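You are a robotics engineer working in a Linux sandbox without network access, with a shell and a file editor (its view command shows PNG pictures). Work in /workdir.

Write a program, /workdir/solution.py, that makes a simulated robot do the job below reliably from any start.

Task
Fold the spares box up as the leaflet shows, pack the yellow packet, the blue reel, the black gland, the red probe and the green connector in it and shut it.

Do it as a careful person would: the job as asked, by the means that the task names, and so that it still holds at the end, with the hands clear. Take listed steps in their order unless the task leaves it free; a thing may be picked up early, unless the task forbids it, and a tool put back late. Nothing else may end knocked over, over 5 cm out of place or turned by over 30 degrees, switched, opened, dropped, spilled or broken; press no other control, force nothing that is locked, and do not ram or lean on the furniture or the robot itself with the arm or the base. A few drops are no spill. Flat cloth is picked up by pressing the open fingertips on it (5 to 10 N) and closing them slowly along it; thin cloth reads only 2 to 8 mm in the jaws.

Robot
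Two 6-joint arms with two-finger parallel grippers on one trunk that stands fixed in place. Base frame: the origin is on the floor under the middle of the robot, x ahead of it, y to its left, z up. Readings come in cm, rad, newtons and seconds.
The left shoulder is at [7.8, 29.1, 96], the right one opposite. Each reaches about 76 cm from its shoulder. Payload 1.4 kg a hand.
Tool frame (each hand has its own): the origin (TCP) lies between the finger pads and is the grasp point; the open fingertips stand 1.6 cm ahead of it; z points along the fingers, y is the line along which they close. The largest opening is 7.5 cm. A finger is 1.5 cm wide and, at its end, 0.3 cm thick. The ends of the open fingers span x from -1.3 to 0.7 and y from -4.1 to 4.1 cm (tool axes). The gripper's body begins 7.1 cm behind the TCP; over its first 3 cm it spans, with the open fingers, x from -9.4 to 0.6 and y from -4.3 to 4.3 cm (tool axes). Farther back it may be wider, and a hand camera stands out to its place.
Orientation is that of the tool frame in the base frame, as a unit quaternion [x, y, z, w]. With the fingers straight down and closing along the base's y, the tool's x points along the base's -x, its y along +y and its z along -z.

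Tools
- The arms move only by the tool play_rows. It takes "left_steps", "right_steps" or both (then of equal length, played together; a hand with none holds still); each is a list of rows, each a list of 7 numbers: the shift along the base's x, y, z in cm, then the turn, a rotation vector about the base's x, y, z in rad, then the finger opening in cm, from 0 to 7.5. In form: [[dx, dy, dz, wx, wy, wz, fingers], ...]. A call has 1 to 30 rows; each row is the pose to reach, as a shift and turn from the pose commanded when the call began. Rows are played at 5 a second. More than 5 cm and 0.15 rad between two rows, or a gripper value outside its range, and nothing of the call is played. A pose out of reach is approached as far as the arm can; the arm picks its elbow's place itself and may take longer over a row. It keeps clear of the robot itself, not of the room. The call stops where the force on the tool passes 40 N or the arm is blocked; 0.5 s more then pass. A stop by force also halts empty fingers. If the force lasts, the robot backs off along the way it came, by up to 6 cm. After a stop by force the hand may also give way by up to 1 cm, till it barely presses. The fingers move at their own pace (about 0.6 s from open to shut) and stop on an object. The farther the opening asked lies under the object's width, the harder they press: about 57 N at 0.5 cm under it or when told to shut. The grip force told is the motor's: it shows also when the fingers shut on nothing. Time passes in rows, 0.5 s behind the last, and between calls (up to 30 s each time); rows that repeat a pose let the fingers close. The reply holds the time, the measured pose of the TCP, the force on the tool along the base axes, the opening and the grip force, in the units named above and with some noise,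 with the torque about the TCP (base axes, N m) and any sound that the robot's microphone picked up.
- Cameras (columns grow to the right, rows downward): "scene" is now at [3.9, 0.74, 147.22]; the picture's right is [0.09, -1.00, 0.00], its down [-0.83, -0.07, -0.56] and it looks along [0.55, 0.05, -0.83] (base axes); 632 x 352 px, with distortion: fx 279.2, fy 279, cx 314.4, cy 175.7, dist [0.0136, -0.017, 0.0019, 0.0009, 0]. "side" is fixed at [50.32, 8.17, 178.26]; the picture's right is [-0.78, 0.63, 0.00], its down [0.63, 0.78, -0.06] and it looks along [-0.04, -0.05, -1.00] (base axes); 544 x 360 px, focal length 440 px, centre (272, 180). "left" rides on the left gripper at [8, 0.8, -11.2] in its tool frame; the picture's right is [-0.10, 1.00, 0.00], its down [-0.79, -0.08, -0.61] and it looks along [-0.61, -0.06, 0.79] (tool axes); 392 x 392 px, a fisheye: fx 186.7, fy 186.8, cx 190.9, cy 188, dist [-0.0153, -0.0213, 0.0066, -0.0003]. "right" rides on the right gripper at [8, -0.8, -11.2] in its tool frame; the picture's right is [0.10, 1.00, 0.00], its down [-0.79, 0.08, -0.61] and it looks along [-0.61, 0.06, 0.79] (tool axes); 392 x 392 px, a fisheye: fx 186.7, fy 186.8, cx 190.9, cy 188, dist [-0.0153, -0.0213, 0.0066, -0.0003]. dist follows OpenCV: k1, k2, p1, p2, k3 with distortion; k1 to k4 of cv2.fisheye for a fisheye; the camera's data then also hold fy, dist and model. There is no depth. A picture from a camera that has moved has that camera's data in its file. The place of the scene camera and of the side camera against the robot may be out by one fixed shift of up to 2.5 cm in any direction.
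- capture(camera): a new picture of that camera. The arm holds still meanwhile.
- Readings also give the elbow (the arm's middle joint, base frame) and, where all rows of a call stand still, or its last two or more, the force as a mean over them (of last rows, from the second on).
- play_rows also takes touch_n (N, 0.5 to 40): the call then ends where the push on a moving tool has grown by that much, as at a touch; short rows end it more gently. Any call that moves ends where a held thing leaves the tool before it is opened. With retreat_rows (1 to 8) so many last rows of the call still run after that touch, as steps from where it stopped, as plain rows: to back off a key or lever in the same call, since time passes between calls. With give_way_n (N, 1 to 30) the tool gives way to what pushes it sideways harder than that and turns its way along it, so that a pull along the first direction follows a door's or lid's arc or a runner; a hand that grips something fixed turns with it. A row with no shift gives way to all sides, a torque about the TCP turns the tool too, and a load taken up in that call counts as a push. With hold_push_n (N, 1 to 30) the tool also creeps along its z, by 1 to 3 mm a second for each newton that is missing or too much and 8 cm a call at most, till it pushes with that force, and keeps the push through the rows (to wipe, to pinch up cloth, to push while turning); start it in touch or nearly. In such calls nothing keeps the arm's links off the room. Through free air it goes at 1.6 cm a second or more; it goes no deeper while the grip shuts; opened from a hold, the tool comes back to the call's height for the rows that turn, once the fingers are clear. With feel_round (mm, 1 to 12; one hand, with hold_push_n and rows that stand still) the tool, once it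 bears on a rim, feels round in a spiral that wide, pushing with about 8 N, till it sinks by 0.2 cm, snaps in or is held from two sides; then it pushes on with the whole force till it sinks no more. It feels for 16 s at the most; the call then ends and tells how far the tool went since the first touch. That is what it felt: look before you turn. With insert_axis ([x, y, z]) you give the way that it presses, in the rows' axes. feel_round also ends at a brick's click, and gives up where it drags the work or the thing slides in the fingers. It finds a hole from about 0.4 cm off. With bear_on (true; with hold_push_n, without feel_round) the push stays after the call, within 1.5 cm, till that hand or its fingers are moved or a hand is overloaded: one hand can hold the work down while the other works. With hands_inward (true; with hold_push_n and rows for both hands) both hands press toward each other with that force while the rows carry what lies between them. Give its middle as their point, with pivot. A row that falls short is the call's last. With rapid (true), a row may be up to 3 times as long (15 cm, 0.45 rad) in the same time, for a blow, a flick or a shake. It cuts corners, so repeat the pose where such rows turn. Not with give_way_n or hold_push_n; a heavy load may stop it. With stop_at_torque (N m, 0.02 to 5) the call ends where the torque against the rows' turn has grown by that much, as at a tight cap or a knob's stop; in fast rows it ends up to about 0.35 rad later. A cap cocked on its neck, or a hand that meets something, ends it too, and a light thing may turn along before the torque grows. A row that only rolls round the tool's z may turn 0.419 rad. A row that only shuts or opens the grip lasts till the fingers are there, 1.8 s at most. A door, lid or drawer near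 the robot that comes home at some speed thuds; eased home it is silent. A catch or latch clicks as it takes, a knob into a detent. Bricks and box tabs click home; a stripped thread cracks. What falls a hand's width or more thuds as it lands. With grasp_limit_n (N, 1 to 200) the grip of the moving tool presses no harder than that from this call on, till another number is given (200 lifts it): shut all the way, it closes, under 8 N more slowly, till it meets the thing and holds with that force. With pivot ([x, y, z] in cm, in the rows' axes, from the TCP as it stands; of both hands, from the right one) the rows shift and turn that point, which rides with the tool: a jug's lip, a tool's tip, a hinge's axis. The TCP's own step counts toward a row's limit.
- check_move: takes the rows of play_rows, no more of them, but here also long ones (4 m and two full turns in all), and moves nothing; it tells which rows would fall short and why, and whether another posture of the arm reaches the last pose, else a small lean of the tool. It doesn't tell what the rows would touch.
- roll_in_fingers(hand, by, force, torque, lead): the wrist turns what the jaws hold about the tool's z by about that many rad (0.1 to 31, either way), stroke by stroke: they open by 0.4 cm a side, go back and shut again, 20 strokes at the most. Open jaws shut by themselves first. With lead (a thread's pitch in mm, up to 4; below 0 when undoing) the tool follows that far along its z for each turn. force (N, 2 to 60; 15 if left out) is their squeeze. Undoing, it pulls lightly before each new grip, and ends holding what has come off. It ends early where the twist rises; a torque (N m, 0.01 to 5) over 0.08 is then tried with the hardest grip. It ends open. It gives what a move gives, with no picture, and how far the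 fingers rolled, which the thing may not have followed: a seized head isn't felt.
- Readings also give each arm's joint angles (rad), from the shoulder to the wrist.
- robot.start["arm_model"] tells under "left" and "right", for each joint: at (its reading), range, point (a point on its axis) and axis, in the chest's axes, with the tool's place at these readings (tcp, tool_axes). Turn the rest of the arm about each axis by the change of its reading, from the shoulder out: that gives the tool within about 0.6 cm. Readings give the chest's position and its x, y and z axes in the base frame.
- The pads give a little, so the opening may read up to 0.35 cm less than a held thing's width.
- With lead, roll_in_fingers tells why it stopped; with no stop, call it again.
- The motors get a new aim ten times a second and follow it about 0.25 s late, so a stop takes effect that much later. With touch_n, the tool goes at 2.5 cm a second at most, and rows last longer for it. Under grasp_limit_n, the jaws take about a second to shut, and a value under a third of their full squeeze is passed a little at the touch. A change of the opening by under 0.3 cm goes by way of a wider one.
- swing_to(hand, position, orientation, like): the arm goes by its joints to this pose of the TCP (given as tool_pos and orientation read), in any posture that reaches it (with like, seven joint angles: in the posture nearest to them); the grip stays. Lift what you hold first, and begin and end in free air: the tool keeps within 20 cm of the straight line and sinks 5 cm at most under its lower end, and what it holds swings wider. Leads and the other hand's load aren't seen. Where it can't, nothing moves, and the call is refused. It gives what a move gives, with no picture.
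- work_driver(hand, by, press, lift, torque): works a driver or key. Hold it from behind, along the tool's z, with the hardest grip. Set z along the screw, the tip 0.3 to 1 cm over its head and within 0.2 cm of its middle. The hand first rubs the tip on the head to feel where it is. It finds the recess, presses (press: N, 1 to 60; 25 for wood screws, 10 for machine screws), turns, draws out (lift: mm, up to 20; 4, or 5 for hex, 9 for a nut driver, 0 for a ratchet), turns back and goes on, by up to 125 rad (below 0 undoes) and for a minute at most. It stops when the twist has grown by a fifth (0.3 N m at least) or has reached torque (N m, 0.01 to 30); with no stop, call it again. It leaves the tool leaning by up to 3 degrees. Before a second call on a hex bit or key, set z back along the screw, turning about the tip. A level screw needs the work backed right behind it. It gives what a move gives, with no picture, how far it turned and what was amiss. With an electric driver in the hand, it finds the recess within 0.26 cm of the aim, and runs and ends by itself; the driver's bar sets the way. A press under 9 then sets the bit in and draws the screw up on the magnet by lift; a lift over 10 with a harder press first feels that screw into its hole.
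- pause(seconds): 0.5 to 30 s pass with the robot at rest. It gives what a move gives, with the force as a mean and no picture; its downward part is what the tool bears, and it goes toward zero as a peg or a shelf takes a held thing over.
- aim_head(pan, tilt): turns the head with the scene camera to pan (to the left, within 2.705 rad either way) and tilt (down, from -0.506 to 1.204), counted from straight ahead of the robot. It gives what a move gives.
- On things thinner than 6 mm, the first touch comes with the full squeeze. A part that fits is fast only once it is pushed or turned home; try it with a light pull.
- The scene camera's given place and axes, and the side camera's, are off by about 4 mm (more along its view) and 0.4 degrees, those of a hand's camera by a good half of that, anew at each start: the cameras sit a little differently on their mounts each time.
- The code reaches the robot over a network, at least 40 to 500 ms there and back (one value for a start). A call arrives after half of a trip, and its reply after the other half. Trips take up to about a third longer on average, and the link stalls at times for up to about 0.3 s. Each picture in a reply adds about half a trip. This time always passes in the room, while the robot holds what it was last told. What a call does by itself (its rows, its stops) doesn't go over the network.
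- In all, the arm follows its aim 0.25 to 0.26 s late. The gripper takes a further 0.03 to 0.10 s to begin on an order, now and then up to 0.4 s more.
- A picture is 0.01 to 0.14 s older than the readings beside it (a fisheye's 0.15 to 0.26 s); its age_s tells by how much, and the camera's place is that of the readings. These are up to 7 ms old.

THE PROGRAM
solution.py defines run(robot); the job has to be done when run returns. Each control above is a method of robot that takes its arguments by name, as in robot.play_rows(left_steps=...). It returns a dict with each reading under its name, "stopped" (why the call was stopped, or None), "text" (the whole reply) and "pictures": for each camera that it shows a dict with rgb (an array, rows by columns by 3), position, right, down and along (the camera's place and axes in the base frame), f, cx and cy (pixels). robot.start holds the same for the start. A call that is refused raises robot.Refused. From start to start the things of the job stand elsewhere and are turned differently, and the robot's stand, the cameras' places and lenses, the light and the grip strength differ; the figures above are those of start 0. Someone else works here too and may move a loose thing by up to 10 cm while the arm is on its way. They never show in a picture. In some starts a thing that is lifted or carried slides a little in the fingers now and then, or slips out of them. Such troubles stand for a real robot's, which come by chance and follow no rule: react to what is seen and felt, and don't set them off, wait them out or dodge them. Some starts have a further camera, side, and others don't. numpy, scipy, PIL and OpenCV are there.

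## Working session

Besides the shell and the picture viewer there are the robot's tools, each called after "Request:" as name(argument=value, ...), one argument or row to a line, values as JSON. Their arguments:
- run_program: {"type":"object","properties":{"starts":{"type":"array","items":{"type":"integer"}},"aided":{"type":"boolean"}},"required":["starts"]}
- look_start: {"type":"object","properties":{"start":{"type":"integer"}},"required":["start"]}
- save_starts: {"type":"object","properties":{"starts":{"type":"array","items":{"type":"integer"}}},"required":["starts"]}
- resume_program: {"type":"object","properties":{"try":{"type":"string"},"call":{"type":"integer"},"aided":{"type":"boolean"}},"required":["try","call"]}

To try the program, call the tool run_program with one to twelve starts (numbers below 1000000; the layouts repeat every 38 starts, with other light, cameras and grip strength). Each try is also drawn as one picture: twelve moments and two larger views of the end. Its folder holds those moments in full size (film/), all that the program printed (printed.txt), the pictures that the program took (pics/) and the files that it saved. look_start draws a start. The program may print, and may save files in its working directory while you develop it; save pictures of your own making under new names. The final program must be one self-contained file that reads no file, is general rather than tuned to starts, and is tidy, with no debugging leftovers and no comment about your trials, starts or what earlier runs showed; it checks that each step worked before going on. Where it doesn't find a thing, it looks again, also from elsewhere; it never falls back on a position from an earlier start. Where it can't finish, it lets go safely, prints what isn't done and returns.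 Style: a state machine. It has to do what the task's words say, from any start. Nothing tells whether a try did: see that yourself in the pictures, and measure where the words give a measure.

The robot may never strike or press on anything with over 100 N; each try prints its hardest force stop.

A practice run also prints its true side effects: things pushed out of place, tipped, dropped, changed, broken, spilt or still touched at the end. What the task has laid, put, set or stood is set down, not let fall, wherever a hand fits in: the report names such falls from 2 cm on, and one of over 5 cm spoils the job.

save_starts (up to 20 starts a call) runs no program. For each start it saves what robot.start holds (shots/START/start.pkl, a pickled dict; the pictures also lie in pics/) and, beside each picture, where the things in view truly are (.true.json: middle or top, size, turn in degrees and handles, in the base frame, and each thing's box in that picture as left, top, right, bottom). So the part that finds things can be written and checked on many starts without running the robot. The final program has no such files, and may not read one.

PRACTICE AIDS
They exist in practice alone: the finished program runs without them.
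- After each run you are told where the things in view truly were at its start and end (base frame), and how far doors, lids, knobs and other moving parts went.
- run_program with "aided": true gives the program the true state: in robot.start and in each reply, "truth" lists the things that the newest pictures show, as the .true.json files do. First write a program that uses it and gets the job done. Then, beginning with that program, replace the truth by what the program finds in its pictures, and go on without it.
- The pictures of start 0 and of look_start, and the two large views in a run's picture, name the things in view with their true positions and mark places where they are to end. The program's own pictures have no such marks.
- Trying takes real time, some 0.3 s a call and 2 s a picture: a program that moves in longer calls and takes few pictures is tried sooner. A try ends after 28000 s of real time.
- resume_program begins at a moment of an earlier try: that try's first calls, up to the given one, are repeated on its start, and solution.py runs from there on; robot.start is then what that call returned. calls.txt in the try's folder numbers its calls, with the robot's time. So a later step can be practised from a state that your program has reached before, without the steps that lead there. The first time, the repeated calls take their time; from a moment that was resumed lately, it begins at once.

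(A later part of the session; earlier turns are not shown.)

View /workdir/v/chk_077.png

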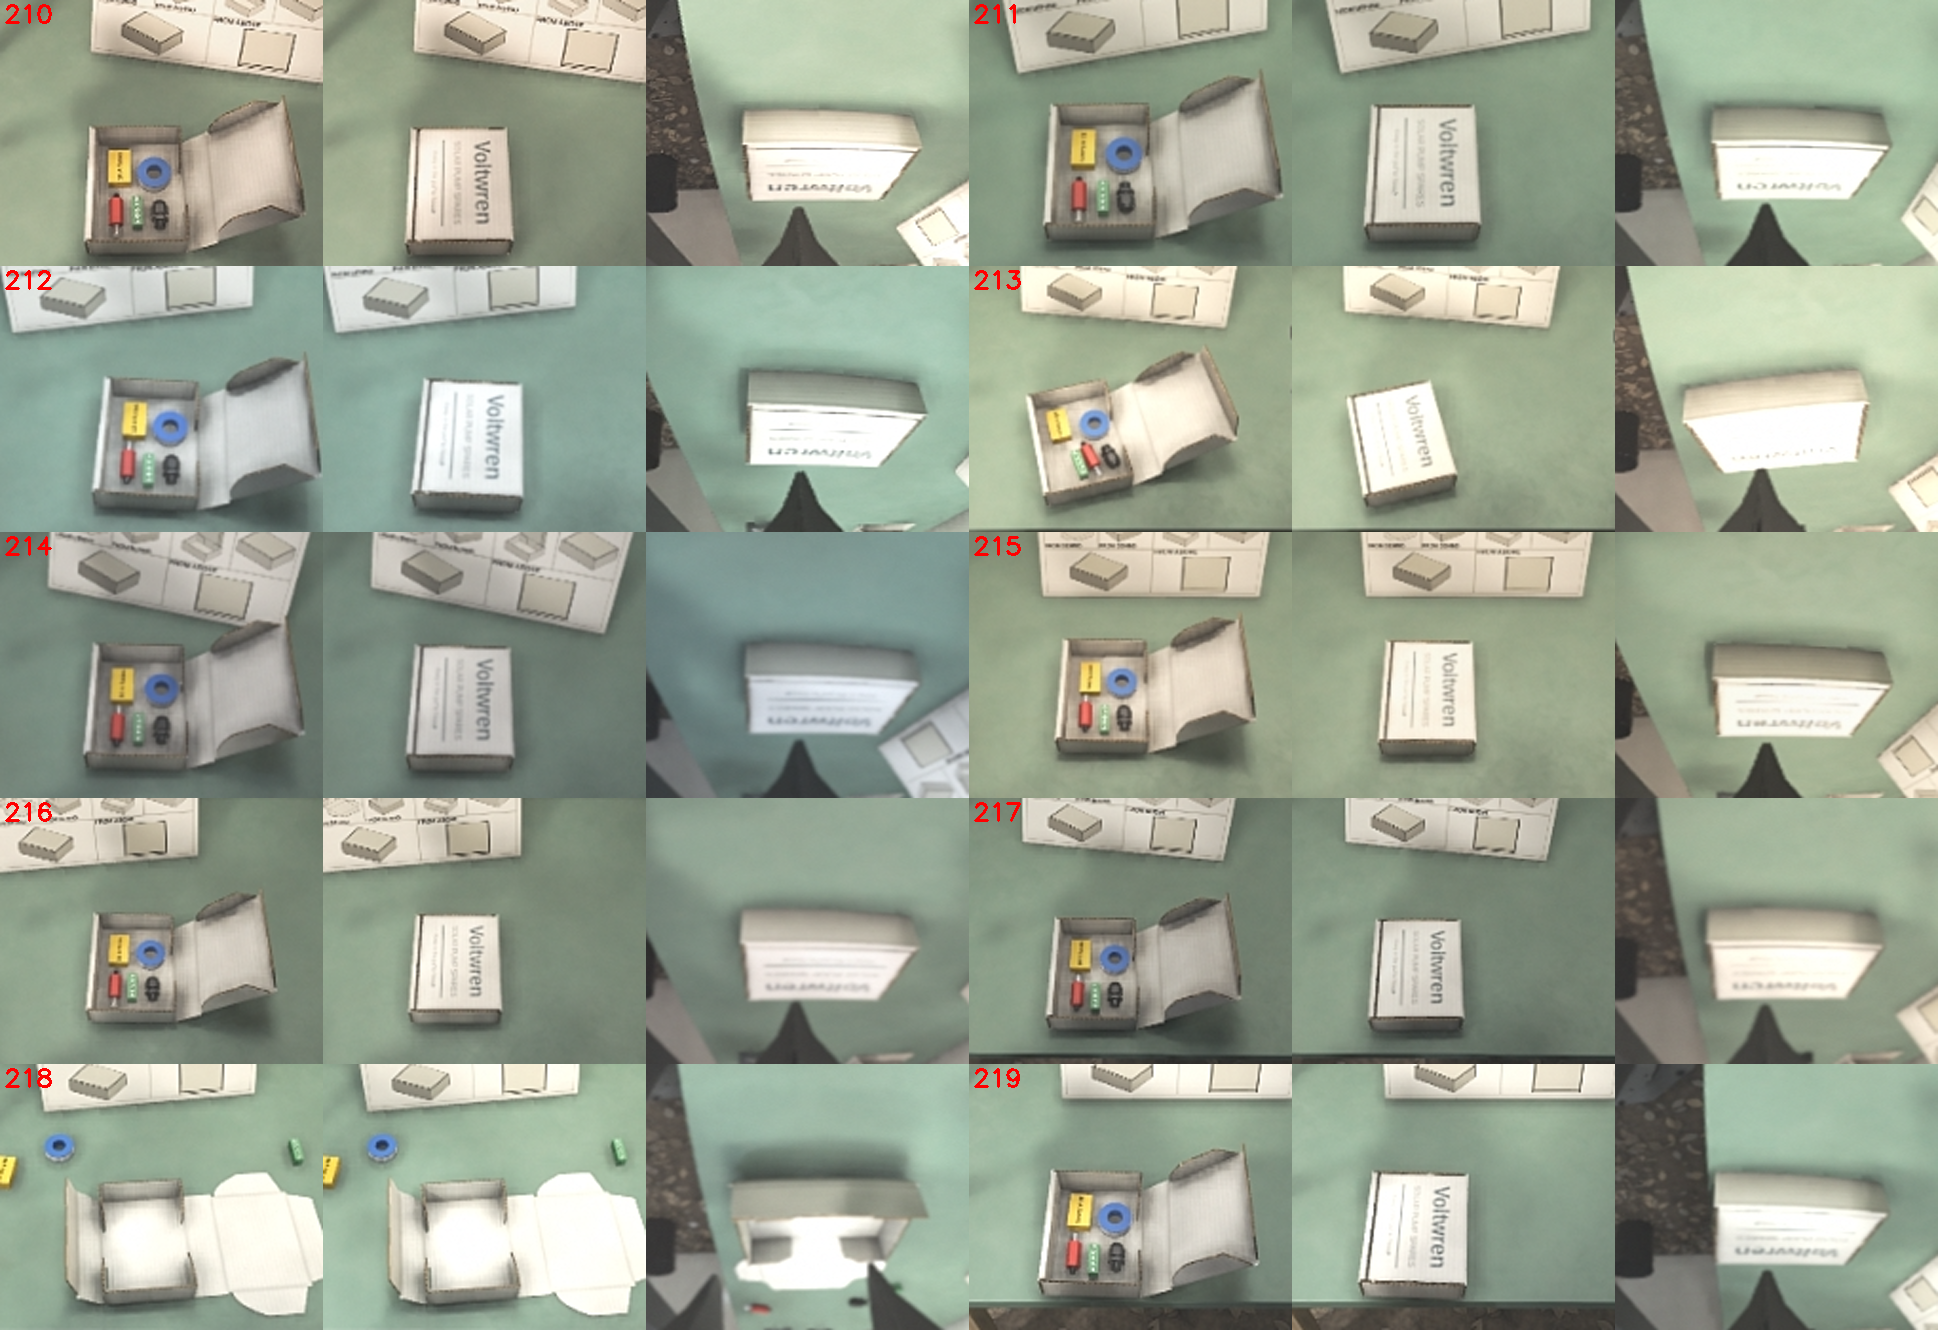

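```bash
cd /workdir && cat p/7_hands.py
```

```text
# ------------------------------------------------------------------ handling

def along_panels(*steps, outside=0.0):
    """The point reached from the back wall's hinge by steps of (fold, length), then that far outside the last panel."""
    point, slope = vec(0, 7.15, CARD / 2), 0
    for fold, length in steps:
        slope += fold
        point = point + length * vec(0, cosd(slope), sind(slope))
    return point + outside * vec(0, sind(slope), -cosd(slope))


WALL = 86       # the back wall's angle while the wings hook on the ears
# The lid's way up: the back wall's angle, the lid's, how far from the lid's hinge it is pushed and how hard.
SWING = ((25, 8, 12, 1), (38, 12, 12, 1), (50, 15, 12, 1), (65, 22, 10, 1.5), (78, 30, 8, 2), (85, 40, 6.3, 2.5),
         (87, 50, 6, 3), (WALL, 57, 6, 3))
# The tilts and forces with which the hand tries, in turn, to get a flat panel's edge off the table.
STROKES = ((-3.3, 20.5), (-3.3, 19), (-4.3, 19), (-2.8, 21.5), (-3.8, 17))


class Hands:
    """What the hands do to the box and the parts. Points and directions are in the box frame."""

    def __init__(self, bench):
        self.bench, self.rig = bench, bench.rig
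        self.sense = bench.sense
        self.front_arm, self.lid_arm = self.rig.arms[::int(self.sense)]

    @property
    def box(self):
        return self.bench.box

    def own_end(self, arm):
        return -Y if arm is self.front_arm else Y

    def inward(self, arm, tilt):
        """Fingers closing across the box and the hand leaning toward its own end, away from the other hand."""
        return facing(-bearing(self.own_end(arm)), tilt)

    @contextmanager
    def holding(self, arm, y, tilt=30):
        """Wraps a piece of work during which this arm presses the box on the table."""
        arm.press(self.box.way((0, y, CARD), self.inward(arm, tilt), 0, -20 * Z, vec(0.6, 0, TIP[2])))
        yield
        arm.rise()

    def flatten_front(self):
        """Presses the inner wall back down, out of the front ears' way."""
        with self.holding(self.front_arm, -15):
            self.rig.pause(0.5)

    def drag(self, goal):
        """Slides the box to the goal under the fingertips of both hands."""
        boxes = [self.box.changed(blend(self.box.pose, goal, share)) for share in np.linspace(0, 1, 5)]
        angles, paths = self.box.angles, {}
        front_spots = (-3,) if max(angles.values()) > 60 else (-10, -4) if angles['wall top'] > 5 else (-15, -10, -4)
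        for arm, spots in ((self.front_arm, front_spots), (self.lid_arm, (22, 17))):
            def plan(y, tilt):
                points = [apply(box.pose, (0, y, CARD)) for box in boxes]
                R = facing(bearing(points[2] - arm.chain.shoulder), tilt)
                push = 8 * (0.55 * unit(points[-1] - points[0]) - Z)
                return [Way.to(points[0], R, 0, -8 * Z), *(Way.to(point, R, 0, push) for point in points[1:])]

            paths[arm] = arm.plan(plan, [(y, tilt) for tilt in (10, 20, 30, 40) for y in spots], 2)
            arm.travel(paths[arm][0].moved(6 * Z))
        self.rig.move({arm: [path[0].moved(Z)] for arm, path in paths.items()})
        self.rig.move({arm: [path[0].moved(-0.5 * Z), path[0]] for arm, path in paths.items()}, 0.5, grasp_limit_n=200)
        self.bench.box = boxes[2]
        self.rig.move(paths, 1.2, hold=1)
        ends = {arm: path[-1] for arm, path in paths.items()}
        for _ in range(3):
            lags = {arm: (path[-1].point - apply(arm.pose(path[-1].push), TIP)) * (1, 1, 0) for arm, path in paths.items()}
            if max(map(norm, lags.values())) < 0.3:
                break
            ends = {arm: replace(end, pose=pose(None, np.clip(lags[arm], -1, 1)) @ end.pose) for arm, end in ends.items()}
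            self.rig.move({arm: [end] for arm, end in ends.items()}, 0.6, hold=1)
        self.rig.move({arm: [Way(arm.pose()).moved(Z * z) for z in (0, 0.6, 1.5, 6)] for arm in paths})
        self.bench.box = boxes[-1]

    def across_crease(self, arm, name, inside, top, level, force):
        """Chooses how the hand stands across a crease, with its inner fingertip that far inside it, so that it can
        tilt about that tip from level to top. Returns the function that gives its waypoints."""
        panel, out = PANELS[name], vec(*PANELS[name].out)

        def way(sign, lean, along, tilt, gap, force=0, x=0, z=0, order=None):
            R = tool_axes(out * sind(tilt) - Z * cosd(tilt), sign * out) @ turn(Y, lean * max(tilt, 0) / top)
            point = panel.hinge + out * (x - inside) + np.cross(Z, out) * along + Z * (z + CARD / 2)
            inner_tip = vec(TIP[0] - 0.55 * np.sign(lean), -sign * (gap / 2 + 0.15), TIP[2])
            return self.box.way(point, R, gap if order is None else order, -force * Z, inner_tip)

        def plan(*option):
            at = partial(way, *option)
            return [at(0, 7, z=6), at(level, 7, force), at(25, 5, 16), at(top, 4, 12), at(top, 4, z=2)]

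        shifts = (0, -1.5, 1.5) if 'wing' in name else (0, -2, 2, -4, 4)
        options = sorted(product((1, -1), (0, -10, 10, -20, 20), shifts), key=lambda o: abs(o[1]) + 1.7 * abs(o[2]))
        return partial(way, *arm.choose(plan, options, 2)[0])

    def pinch_up(self, arm, name, start, attempt):
        """Starts a crease: one fingertip holds the card down inside it while the other lifts the panel by its edge."""
        panel, flat, top = PANELS[name], start < (8 if name == 'wall top' else 13), 39 if name == 'wall top' else 48
        out, length = vec(*panel.out), panel.length
        edge = length * cosd(max(0, start - 6))
        inside = 1.4 if name == 'wall top' else 0.8 if flat else 1.5
        wide, (level, force) = min(WIDE, inside + edge + 0.75), STROKES[attempt % len(STROKES)]
        if not flat:
            level, force = -1.5, min(force, 19)
        way = self.across_crease(arm, name, inside, top, level, force)
        arm.travel(way(level, wide, z=6))
        arm.go(way(level, wide, z=3.2))
        arm.settle(way(level, wide, z=0.9))
        landing = way(level, wide, z=-0.6)
        arm.go(landing, step=0.5, hold=1)
        error = (apply(arm.pose(-3 * Z), landing.at) - way(level, wide).point) @ self.box.pose[:3, :3]
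        way = partial(way, x=error @ out, z=error[2] - 0.12 * flat)
        arm.go(way(level, wide, force), step=0.6)

        def span(tilt, fold, inside=inside):
            if fold > 90 + tilt:
                return inside * sind(fold) / sind(fold - tilt)
            return inside * cosd(tilt) + length * cosd(fold - tilt) - 0.15

        shut = inside + length - 1.2 if flat else 0
        arm.go(way(level, span(level, start), force, order=shut), hold=3, grasp_limit_n=7)
        if flat:
            tilts = (*np.arange(level + 0.3, 0, 0.32), 0, 1, 2, 3.5)
            arm.go(*(way(tilt, span(0, 0) - 0.15, force, order=shut) for tilt in tilts))
        gap = arm.gap
        if name == 'wall top' and flat and gap < length + 0.35:
            # The inner fingertip has slid up to the crease: going on would bend the inner wall's crease instead.
            return arm.follow(way(3.5, gap, 3, order=gap + 0.5), way(3.5, wide, z=0.5), way(3.5, wide, z=7))
        arm.go(way(3.5 * flat, gap, force, order=shut), grasp_limit_n=11)
        inside_now = max(0, gap + 0.15 - length * cosd(start))
        ahead = bearing((inside_now + length * cosd(start), length * sind(start))) - level
        ways = []
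        for tilt in np.linspace(3.5, top, 9)[1:]:
            fold = tilt + ahead + np.degrees(np.arcsin(min(1, inside_now * sind(tilt + ahead) / length)))
            ways.append(way(tilt, span(tilt, fold, inside_now), np.interp(tilt, (10, 50), (force, 11.5)), order=0.8 * shut))
        arm.go(*ways[:-1], arm.eased(ways[-1]), step=4, hold=1)
        gap, arm.trim = arm.gap, np.zeros(6)
        tip = apply(arm.pose(), way(top, gap).at) - way(top, gap, x=0).point
        way, wide = partial(way, x=tip @ self.box.pose[:3, :3] @ out), min(WIDE, max(gap + 1, 3 + inside))
        arm.follow(way(top, gap, 3, order=gap + 0.5), way(top, wide, z=0.5), *(way(top / 2, wide, z=z) for z in (2.7, 7)))

    def pinch_over(self, arm, name):
        """Folds a started wing right over, from where it springs back upright: one fingertip holds the lid down
        where the wing's edge will land, and the other closes on it from above."""
        length, start, top = PANELS[name].length, self.box.angles[name] - 6, 42
        inside = min(4, WIDE - 0.5 - length * cosd(start))
        way = self.across_crease(arm, name, inside, top, 3, 16)
        wide = min(WIDE, inside + length * cosd(start) + 1)
        arm.travel(way(3, wide, z=7))
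        arm.settle(way(3, wide, z=4.8))
        arm.go(way(3, wide, z=0.9), step=1.5)
        arm.go(way(3, wide, z=-0.5), way(3, wide, 16), step=0.5, grasp_limit_n=200)
        tilts, folds = np.linspace((3, start + 6), (top, 90 + top), 9)[1:].T
        gaps = inside * cosd(tilts) + length * cosd(folds - tilts)
        arm.follow(*(arm.eased(way(tilt, gap, 16)) for tilt, gap in zip(tilts, gaps)), step=1.2, ramp=True, hold=2)
        arm.follow(arm.eased(way(top, 1.2, 16, x=-0.5, order=0.9)), step=0.3, ramp=True, hold=4, grasp_limit_n=25)
        self.rig.pause(7)
        arm.trim = np.zeros(6)
        arm.follow(way(top, 2, 4), way(top, 4.5, z=0.4), way(top, 6.6, z=0.6), way(top / 2, 6.6, z=3), way(top / 2, 6.6, z=7),
                   step=2, ramp=True)

    def bear_on(self, panel, hinge, fold, R, moment):
        """The waypoint at which the shut fingers bear on a panel's outside, folded that far, with that moment in N cm."""
        out, wing = vec(*panel.out), 'wing' in panel.name
        bite = 2 if wing else 1.3       # how far the tips reach past its edge
        lever = panel.length - bite * min(1, fold / (135 if wing else 90)) ** 4
        radial, normal = out * cosd(fold) + Z * sind(fold), Z * cosd(fold) - out * sind(fold)
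        edge, corners = hinge + radial * panel.length, FINGERS[FINGERS[:, 2] > -bite - 0.15] @ R.T
        if fold > 90:
            point = edge - radial * bite - normal * ((corners @ normal).max() + CARD / 2)
            return self.box.way(point, R, 0, (normal - 0.15 * wing * radial) * moment / lever)
        depth = min(bite, edge[2] - 0.45)
        corners = corners[corners[:, 2] <= depth + 0.1]
        point = edge - Z * depth + out * (((corners - Z * depth) @ normal).max() + CARD / 2) / sind(fold)
        slope = min(90 - fold, 30)
        return self.box.way(point, R, 0, (Z * sind(slope) - out * cosd(slope)) * moment / lever / sind(fold + slope))

    def push_over(self, arm, name, top, moment, force=0):
        """Folds a started panel to that angle, from where it springs back. Beyond 135 degrees it is pressed down."""
        panel, start = PANELS[name], max(15, self.box.angles[name])
        out = vec(*panel.out)
        away = self.own_end(arm) * abs(out[0]) + self.sense * X * abs(out[1])
        hinge = panel.hinge + away * (3 if 'side' in name else 0.5)
        outward, aside = np.array([out, self.own_end(arm)]) @ self.box.pose[:3, :3].T
        steep = min(top, 135)

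        def turned(tilt, lean, roll):
            R = tool_axes(-Z - out * np.tan(np.radians(tilt)) - away * np.tan(np.radians(lean)), np.cross(out, Z))
            return R @ turn(Z, roll)

        def plan(*option):
            at = partial(self.bear_on, panel, hinge, R=turned(*option))
            ways = [at(fold, moment=moment * min((fold - start + 5) / 55, 0.5 + fold / 260))
                    for fold in np.linspace(start, steep, 10)]
            down = force * unit(at(135 if 'wing' in name else top, moment=1).push)
            ways += [replace(at(135 + (top - 135) * share, moment=0), push=ways[9].push * (1 - share) + down * share)
                     for share in (0.5, 1) if force]
            back = [at(steep, moment=0.6 * moment)]
            back += [at(fold, moment=0).moved(0.3 * Z) for fold in np.linspace(steep, 0.57 * top - 3, 4)[1:]]
            return [ways[0].moved(1.5 * outward + Z * z) for z in (8, 0.7, 0)] + ways + back + [back[-1].moved(5 * Z + outward + 3 * aside)]

        if out[0]:
            options = sorted(product((0, 10, -10), (18, 28, 8), range(-150, 181, 30)),
                             key=lambda o: abs(abs(o[2]) - 90) / 30 + abs(o[0] - 4) / 10 + abs(o[1] - 20) / 12)
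        else:
            options = product((25, 12, 0), (0, 15, 30), (90, -90))
        options = [option for option in options if (FINGERS[:32] @ turned(*option).T @ -out).max() < 1.25]
        ways = [arm.eased(way) for way in arm.plan(plan, options, 0.9)]
        arm.travel(ways[0])
        arm.settle(ways[1])
        arm.go(*ways[2:-5], step=1, hold=2)
        if force:
            self.rig.pause(8)
        else:
            arm.settle(ways[-6], 0.1)
        arm.trim = np.zeros(6)
        arm.go(*ways[-5:], step=1.5)

    def fold_ear(self, arm, name):
        """Swings an ear in with the fingertips and then squeezes it against its side."""
        sx, sy = np.sign(PANELS[name].hinge[:2])
        out, start = sx * X, min(self.box.angles[name], 60)
        outer = -np.sign(self.inward(arm, 0)[:, 1] @ out)

        def turned(lean, tilt, roll):
            R = turn(np.cross(out, Z), -tilt) @ self.inward(arm, lean)
            return R @ turn(Z, roll * np.sign(-R[:, 1] @ out))

        def overhang(option):
            return (FINGERS[:72] @ turned(*option[:3]).T @ -out).max()

        def plan(lean, tilt, roll, last_tilt):
            def swing(fold, radius, off, gap=0, push=1.5, up=0):
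                share = np.clip((fold - 35) / 55, 0, 1)
                radial, normal = vec(-sx * sind(fold), sy * cosd(fold), 0), vec(sx * cosd(fold), sy * sind(fold), 0)
                return self.box.way(vec(9.15 * sx, 6.83 * sy, 1.2 + share + up) + radial * radius + normal * off,
                                    turned(lean, tilt + (last_tilt - tilt) * share, roll * (1 - share)), gap,
                                    -normal * push, TIP + Y * outer * gap / 2)

            def astride(gap, y, x=0, up=0):
                return self.box.way((sx * (9.45 - gap / 2 - x), sy * y, 2.2 + up), turned(lean, last_tilt, 0), gap)

            return [swing(start, 4.7, 2.4, 0, 0, 5.5), swing(start, 4.7, 2.4, 0, 0),
                    *(swing(fold, np.interp(fold, (0, 50), (4.8, 4.4)), 0.7) for fold in np.linspace(start, max(start, 50), 5)),
                    swing(70, 4.2, 0.8, 3), swing(90, 4.1, 1, 5.7), swing(110, 4.1, 0.8, 5.3), swing(130, 4, 0.6, 3.9),
                    astride(2.6, 3.8), astride(0.9, 3.5),
                    astride(0.9, 3.5, 0.6), astride(2.2, 3.8, 0.7), astride(3.3, 4.8, 0.7), astride(3.8, 6.2, 0.7),
                    astride(3.8, 7.5, 0.6), astride(3.8, 8.8, 0.3), astride(3.8, 9, 0, 4.5)]

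        options = [option for option in product((30, 22), (20, 12, 5, -3), (0, 30, 60, 90), (0, -8, 8))
                   if overhang(option) < 0.8 and (option[0] == 30 or option[1] == 20)]
        options.sort(key=lambda option: max(overhang(option), 0.62) + option[2] / 3000 + abs(option[3]) / 100)
        ways = arm.plan(plan, options, 1.2)
        arm.travel(ways[0])
        arm.settle(ways[1])
        arm.follow(*ways[2:13], step=1.3, hold=6, ramp=True, grasp_limit_n=25)
        arm.follow(*ways[13:], step=1.5, ramp=True)

    def at_front(self, y, z, tilt=0, gap=0, push=(0, 0, 0), x=4):
        """A waypoint of the inner fingertip at the front wall, the hand leaning toward the robot."""
        R = tool_axes(Y * sind(tilt) - Z * cosd(tilt), -self.sense * Y) @ turn(Y, -25)
        return self.box.way((x * self.sense, y, z), R, gap, push, TIP - Y * self.sense * (gap / 2 + 0.15))

    def fingertips(self, arm, outer=0):
        """The place of the point between the fingertips, or of the outer one."""
        return apply(inverse(self.box.pose) @ arm.pose(), TIP + outer * Y * self.sense * arm.gap / 2)

    def work_front(self, way, **options):
        """A move at the front wall. A stop ends only this move: letting go would make the wall spring open."""
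        try:
            self.front_arm.follow(self.front_arm.eased(way), **options)
        except Stopped:
            self.lid_arm.follow(self.lid_arm.pressing, step=1)

    def roll_front(self):
        """Raises the front wall and rolls the inner wall over the ears, ending with both between the pads."""
        arm, way = self.front_arm, self.at_front
        # A wall that has sprung back half rolled no longer draws itself upright: the outer finger has to push it.
        again = self.box.angles['front wall'] > 20
        if again:
            arm.travel(way(-12, 11, 42, 5))
            ways = [way(-12, 6.3, 42, 5), way(-7.5, 6.3, 42, 5, (0, 1, -1)), way(-3.7, 6.2, 39, 4.8, (0, 3.5, -3))]
        else:
            arm.travel(way(-20, 6, 35))
            arm.go(way(-19.5, 0.7, 35), step=1.5, hold=1)
            ways = [way(-16.5, 0.7, 35)]
            ways += [way(-7.15 - reach * cosd(fold), 0.14 + reach * sind(fold), 35, gap, vec(0, sind(fold), cosd(fold)) * 1.5)
                     for fold, reach, gap in ((15, 8.8, 0), (30, 8.5, 0), (45, 8.3, 0), (60, 8.2, 1.8), (75, 8.2, 3.6), (90, 8.2, 5.4))]
            ways += [way(-5.5, 7.9, 35, 6.1, (0, 1.9, -0.7)), way(-4.5, 7.25, 35, 5.6, (0, 2.3, -2.5)),
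                     way(-3.5, 6.4, 35, 4.85, (0, 3.2, -4.5))]
        arm.follow(*ways, step=1.2, ramp=True, grasp_limit_n=200)
        if self.fingertips(arm, 1)[2] > 4.8:
            raise Stopped('the outer finger has landed on top of the wall')
        arm.follow(way(-3.45, 5.4, 33, 4.5, (0, 3.5, -6)), way(-3.45, 4.5, 26, 4.3, (0, 3, -7)),
                   way(-3.55, 3.55, 17, 3.95, (0, 1.5, -7)), step=1.2, ramp=True, hold=1)
        for inward, down in ((0, 8), (3, 12), (-3, 12), (4, 16), (-5, 16), (4, 17.5), (-5, 17.5)):
            if self.fingertips(arm)[2] < 2:
                break
            self.work_front(way(-3.6, 2.4, 8, 3.75, (0, inward, -down)), step=1, hold=1)
            if self.fingertips(arm)[2] < 2.8:
                break
        self.work_front(way(-4.7, 1.6, -2, 2.6, -3.5 * Z), step=1.2, ramp=True)

    def straddle_front(self):
        """Lowers the open fingers over a front wall that stands rolled over."""
        way = self.at_front(-4.7, 1.6, -2, 3.4)
        self.front_arm.travel(way.moved(8 * Z))
        self.front_arm.settle(way.moved(5 * Z))
        self.front_arm.go(way, step=1.2, grasp_limit_n=200)

    def lock_front(self):
        """Squeezes the inner wall's foot up to the slots and strokes it down under a light grip, till its tabs are in."""
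        arm, way = self.front_arm, self.at_front
        for grip in (6, 3, 9, 5, 2, 7):
            if self.rig.clicks >= 2 or arm.gap > 4.3:
                break
            for tilt, gap in ((-8, 1.7), (0, 1.1)):
                self.work_front(replace(way(-6.05, 1.15, tilt, gap), gap=0), step=0.5, hold=4)
            if arm.gap > 1.25:
                break
            self.work_front(way(-6.7, 1.15), hold=4, grasp_limit_n=grip)
            self.work_front(way(-6.7, 1.15, push=-14 * Z), step=0.7, hold=2)
            self.work_front(way(-5.6, 1.3, -4, 2.2), step=1, hold=1, grasp_limit_n=200)
        for x, z in ((4, 2), (4, 2), (4.3, 2.6), (7, 9)):
            arm.follow(way(-3.5, z, 0, 6.5, x=x), step=2)

    def press_wall_top(self):
        """Drives the inner wall's tabs home from above."""
        self.front_arm.press(self.at_front(-6.45, 5.55, 5, push=-25 * Z, x=0))
        self.front_arm.rise()

    def behind(self, point, tilt, push=(0, 0, 0), gap=0):
        """A waypoint of the lid hand's leading fingertip, the hand leaning away from the box."""
        R = tool_axes(-Y * sind(tilt) - Z * cosd(tilt), -self.sense * Y) @ turn(Y, -18)
        return self.box.way(point, R, gap, push, TIP + Y * self.sense * (gap / 2 + 0.15))

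    def lift_lid(self):
        """Takes the flap between the pads and lifts the lid by it, so that it springs back clear of the table."""
        arm, angles = self.lid_arm, self.box.angles

        def way(wall, lid, gap=0.0, along=1.7, force=0.0):
            flap = angles['flap'] - wall / 8
            R = self.behind(np.zeros(3), 90 - wall - lid - flap).pose[:3, :3]
            push = self.box.pose[:3, :3] @ vec(0, -sind(wall + lid), cosd(wall + lid)) * force
            return Way.to(apply(self.box.pose, along_panels((wall, 5.12), (lid, 13.3), (flap, along))), R, gap, push)

        start = max(0, angles['back wall']), max(0, angles['lid'])
        arm.travel(way(*start, 3.2, 8))
        arm.settle(way(*start, 3.2, 5.5))
        arm.go(way(*start, 3.2), step=1.2, hold=1)
        arm.grip(0, hold=4, grasp_limit_n=20)
        folds = [fold for fold in ((10, 4), (22, 9), (35, 14), (48, 20)) if sum(fold) > sum(start)]
        arm.follow(*(way(*fold, force=1.5) for fold in folds), step=1.5, hold=8)
        arm.follow(way(35, 14, force=1), way(22, 8), step=1.5)
        arm.follow(way(20, 7, 3.2), way(20, 7, 3.2, 8), step=1.5)

    def on_lid(self, wall, lid, along, force):
        """The waypoint at which the lid hand bears on the lid's outside, that far from its hinge."""
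        slope = wall + lid
        point = along_panels((wall, 5.12), (lid, along), outside=np.interp(slope, (30, 70), (0.8, 0.2)))
        return self.behind(point, np.interp(slope, (30, 90, 150), (48, 42, 32)), force * vec(0, -sind(slope), cosd(slope)))

    def astride_lid(self, lid, moment=0.0, backing=0.0, along=6.0):
        """The waypoint at which one fingertip holds the lid at that angle, against its crease and that moment in N cm,
        while the other one backs the upright wall with that force."""
        moment += np.clip(0.5 * (lid - self.box.angles['lid']), 0, 0.26 * lid)
        tip = along_panels((WALL, 5.12), (lid, along), outside=0.2)
        spread = tip - along_panels((WALL, 4.75 - along / 10), outside=0.2)
        push = max(0.3, moment / along) * vec(0, -sind(WALL + lid), cosd(WALL + lid)) - backing * Y
        return replace(self.behind(tip, 180 - bearing(spread[1:]), push, norm(spread) - 0.15), at=TIP)

    def on_flap(self, lid, flap, along, force, off=0.0):
        """The waypoint at which the front hand bears on the flap's outside while the back wall stands."""
        slope = WALL + lid + flap
        _, y, z = along_panels((WALL, 5.12), (lid, 13.3), (flap, along), outside=0.2 + off)
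        return self.at_front(y, z, 42, 0, force * vec(0, -sind(slope), cosd(slope)), x=0)

    def swing_lid(self, folds):
        """Sets the lid hand behind the lid and pushes it up through these stations of on_lid."""
        pusher, back = self.lid_arm, self.box.pose[:3, 1]
        wall, lid = self.box.angles['back wall'], self.box.angles['lid']
        start = self.on_lid(wall, lid, folds[0][2], 0)
        pusher.travel(start.moved(5 * back + 6 * Z))
        pusher.follow(start.moved(4 * back), start, *(self.on_lid(*fold) for fold in folds if sum(fold[:2]) > wall + lid),
                      step=1.5, grasp_limit_n=200)

    def raise_lid(self):
        """Stands the back wall and the lid up, and lets them spring back."""
        self.swing_lid(SWING[:5])
        self.rig.pause(3)
        last = self.on_lid(30, 6, 12, 0)
        self.lid_arm.go(self.on_lid(65, 22, 10, 1), self.on_lid(48, 14, 12, 0), last, last.moved(4 * self.box.pose[:3, 1]),
                        last.moved(5 * self.box.pose[:3, 1] + 6 * Z), step=2)

    def lower_lid(self):
        """Swings the lid over until the wings are in and the flap hangs before the front wall, and holds it there."""
        holder, pusher, rest = self.front_arm, self.lid_arm, self.box.angles['lid']
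        holder.press(self.at_front(-6.3, 5.45, 50, push=(0, 1, -9), x=0))
        # A lid that has been down before is slack: only a push next to its hinge stands the back wall up.
        folds = SWING if rest < 28 else [(wall, min(rest + wall / 7, 64), 1.6, wall / 18) for wall in (55, 70, 80, WALL)]
        self.swing_lid(folds)
        _, lid, along, force = folds[-1]
        tip, normal = along_panels((WALL, 5.12), (lid, along), outside=0.2), vec(0, -sind(WALL + lid), cosd(WALL + lid))
        pusher.follow(self.behind(tip, 177 - WALL - lid, force * normal, along + 1.4),
                      self.astride_lid(lid, backing=1.5, along=along), self.astride_lid(58, backing=2), step=0.7, ramp=True)
        holder.trim, holder.pressing = np.zeros(6), None
        holder.follow(*(self.at_front(y, z, 50, x=0) for y, z in ((-6.3, 5.9), (-7.5, 6.5), (-11.5, 8), (-12, 14))), step=1.5)
        pusher.settle(self.astride_lid(62, backing=1), 0.06)

    def tuck_flap(self):
        """Bends the flap in over the front wall while the lid comes down, and presses the lid home."""
        tucker, pusher, rest = self.front_arm, self.lid_arm, self.box.angles['flap']
        tucker.go(self.on_flap(62, rest, 3.0, 0, off=3))
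        tucker.settle(self.on_flap(62, rest, 3.0, 0, off=1.5))

        def both(lid, flap, along, extra=0.0):
            force = 0.36 * (flap - rest + 3) / along
            return {tucker: self.on_flap(lid, flap, along, force),
                    pusher: self.astride_lid(lid, extra - force * (along + 13.3 * cosd(flap)), -force * sind(WALL + lid + flap))}

        def play(*steps):
            self.rig.move({arm: [both(*step)[arm] for step in steps] for arm in (tucker, pusher)}, 0.6, hold=1)

        play(*((62, flap, np.interp(flap, (50, 105), (3.1, 2.8))) for flap in np.linspace(rest, 102, 7)))
        self.rig.settle(both(63, 104, 2.8), 0.08)
        play((68, 104, 2.8), (73, 103, 2.8))
        play((77, 101, 2.7, 5), (81, 98, 2.1, 20))
        tucker.trim = np.zeros(6)
        self.rig.move({tucker: [self.at_front(y, z, 42, x=0) for y, z in ((-6.3, 6.4), (-8, 7.2), (-11, 10))],
                       pusher: [self.astride_lid(85, 25, 3)]}, 0.7)
        pusher.trim = np.zeros(6)
        pusher.follow(self.astride_lid(95, 60, 4), step=0.5, hold=4)
        pusher.leave(0.3 * Z + 0.6 * self.box.pose[:3, 1], 2 * Z + self.box.pose[:3, 1], 8 * Z + 2 * self.box.pose[:3, 1])

    def press_lid(self):
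        """Presses a lid that is nearly shut home, next to the flap."""
        self.front_arm.press(self.box.way((0, -3.5, 5), self.inward(self.front_arm, 20), 0, -10 * Z))
        self.rig.pause(10)
        self.front_arm.rise()

    @staticmethod
    def grasp(part, place, heading, tilt):
        """The waypoints from which a part is looked at and at which the open fingers stand round it.
        The heading is counted from its length."""
        width = part.size[0] if part.round else abs(cosd(heading)) * part.size[1] + abs(sind(heading)) * part.size[0]
        R, slant = place[:3, :3] @ facing(heading, tilt), 0.6 * abs(sind(tilt))
        way = Way.to(apply(place, Z * (0.4 + slant)) + R[:, 2] * slant, R, min(WIDE, width + 2.2))
        return [way.moved(5 * Z - 6 * R[:, 2], WIDE), way]

    def draw_closer(self, arm, part):
        """Slides a part that lies too far off for any grip toward the arm, under the fingertips."""
        place = self.bench.places[part]
        away = unit((place[:3, 3] - arm.chain.shoulder) * (1, 1, 0))

        def plan(tilt, roll):
            start = Way.to(apply(place, 1.7 * Z), facing(bearing(away), tilt) @ turn(Z, roll), 0, -4 * Z)
            return [start.moved(4 * Z), start, replace(start.moved(-9 * away), push=-4 * Z - 2 * away)]

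        above, start, end = arm.plan(plan, product((45, 52, 58, 64), (0, 90, -90)), 0.7)
        arm.travel(above)
        arm.settle(start.moved(1.5 * Z), 0.06)
        arm.go(start, end, step=0.7, hold=2)
        arm.leave(0.8 * Z, 5 * Z)

    def pick(self, arm, part, grip):
        """Looks at a part from close by and takes it up. Tells whether it is in the fingers."""
        for _ in range(2):
            expected = self.bench.places[part]
            above, way = self.grasp(part, expected, *grip)
            arm.travel(above)
            arm.go(above, hold=1)
            if not self.bench.locate(part, arm):
                return False
            above, way = self.grasp(part, self.bench.places[part], *grip)
            if arm.margin([above, way]) < 0:
                return False
            if norm(self.bench.places[part][:3, 3] - expected[:3, 3]) < 3:
                break
        arm.settle(way.moved(3 * Z))
        arm.go(way, step=1.2)
        arm.grip(0, hold=4, grasp_limit_n=30)
        if arm.gap < 0.7 * part.size[1]:
            arm.grip(way.gap, hold=2)
            arm.follow(way.moved(8 * Z), step=2)
            return False
        arm.load = way
        return self.carry(arm, partial(arm.go, way.moved(3 * Z, 0), step=1.5))

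    @staticmethod
    def carry(arm, move):
        """Makes a move with a part, going on if it only shifts in the fingers. Tells whether it is still held."""
        for _ in range(4):
            if arm.gap < 0.6 or move() is None:
                break
            arm.grip(0, hold=3)
        if arm.gap < 0.6:
            arm.load = None
        return arm.load is not None

    def put(self, arm, way):
        """Carries the part just above what is in its path and sets it down. Tells whether it was held till then."""
        surface, path = self.box.surface(), np.linspace(apply(arm.pose(), TIP), way.point, 20)
        height = surface[cdist(surface[:, :2], path[:, :2]).min(1) < 9, 2].max(initial=TABLE + 2) + 2.5
        moves = (partial(arm.travel, way.moved(Z * (height - way.point[2]), 0), height),
                 partial(arm.settle, way.moved(2.6 * Z, 0)), partial(arm.go, way.moved(-0.1 * Z, 0), step=0.8, hold=1))
        if not all(self.carry(arm, move) for move in moves):
            return False
        gap, arm.load = arm.gap + 1, None
        arm.grip(gap, hold=2)
        arm.follow(way.moved(Z * 3, gap), way.moved(Z * 8, gap), step=2)
        return True
```

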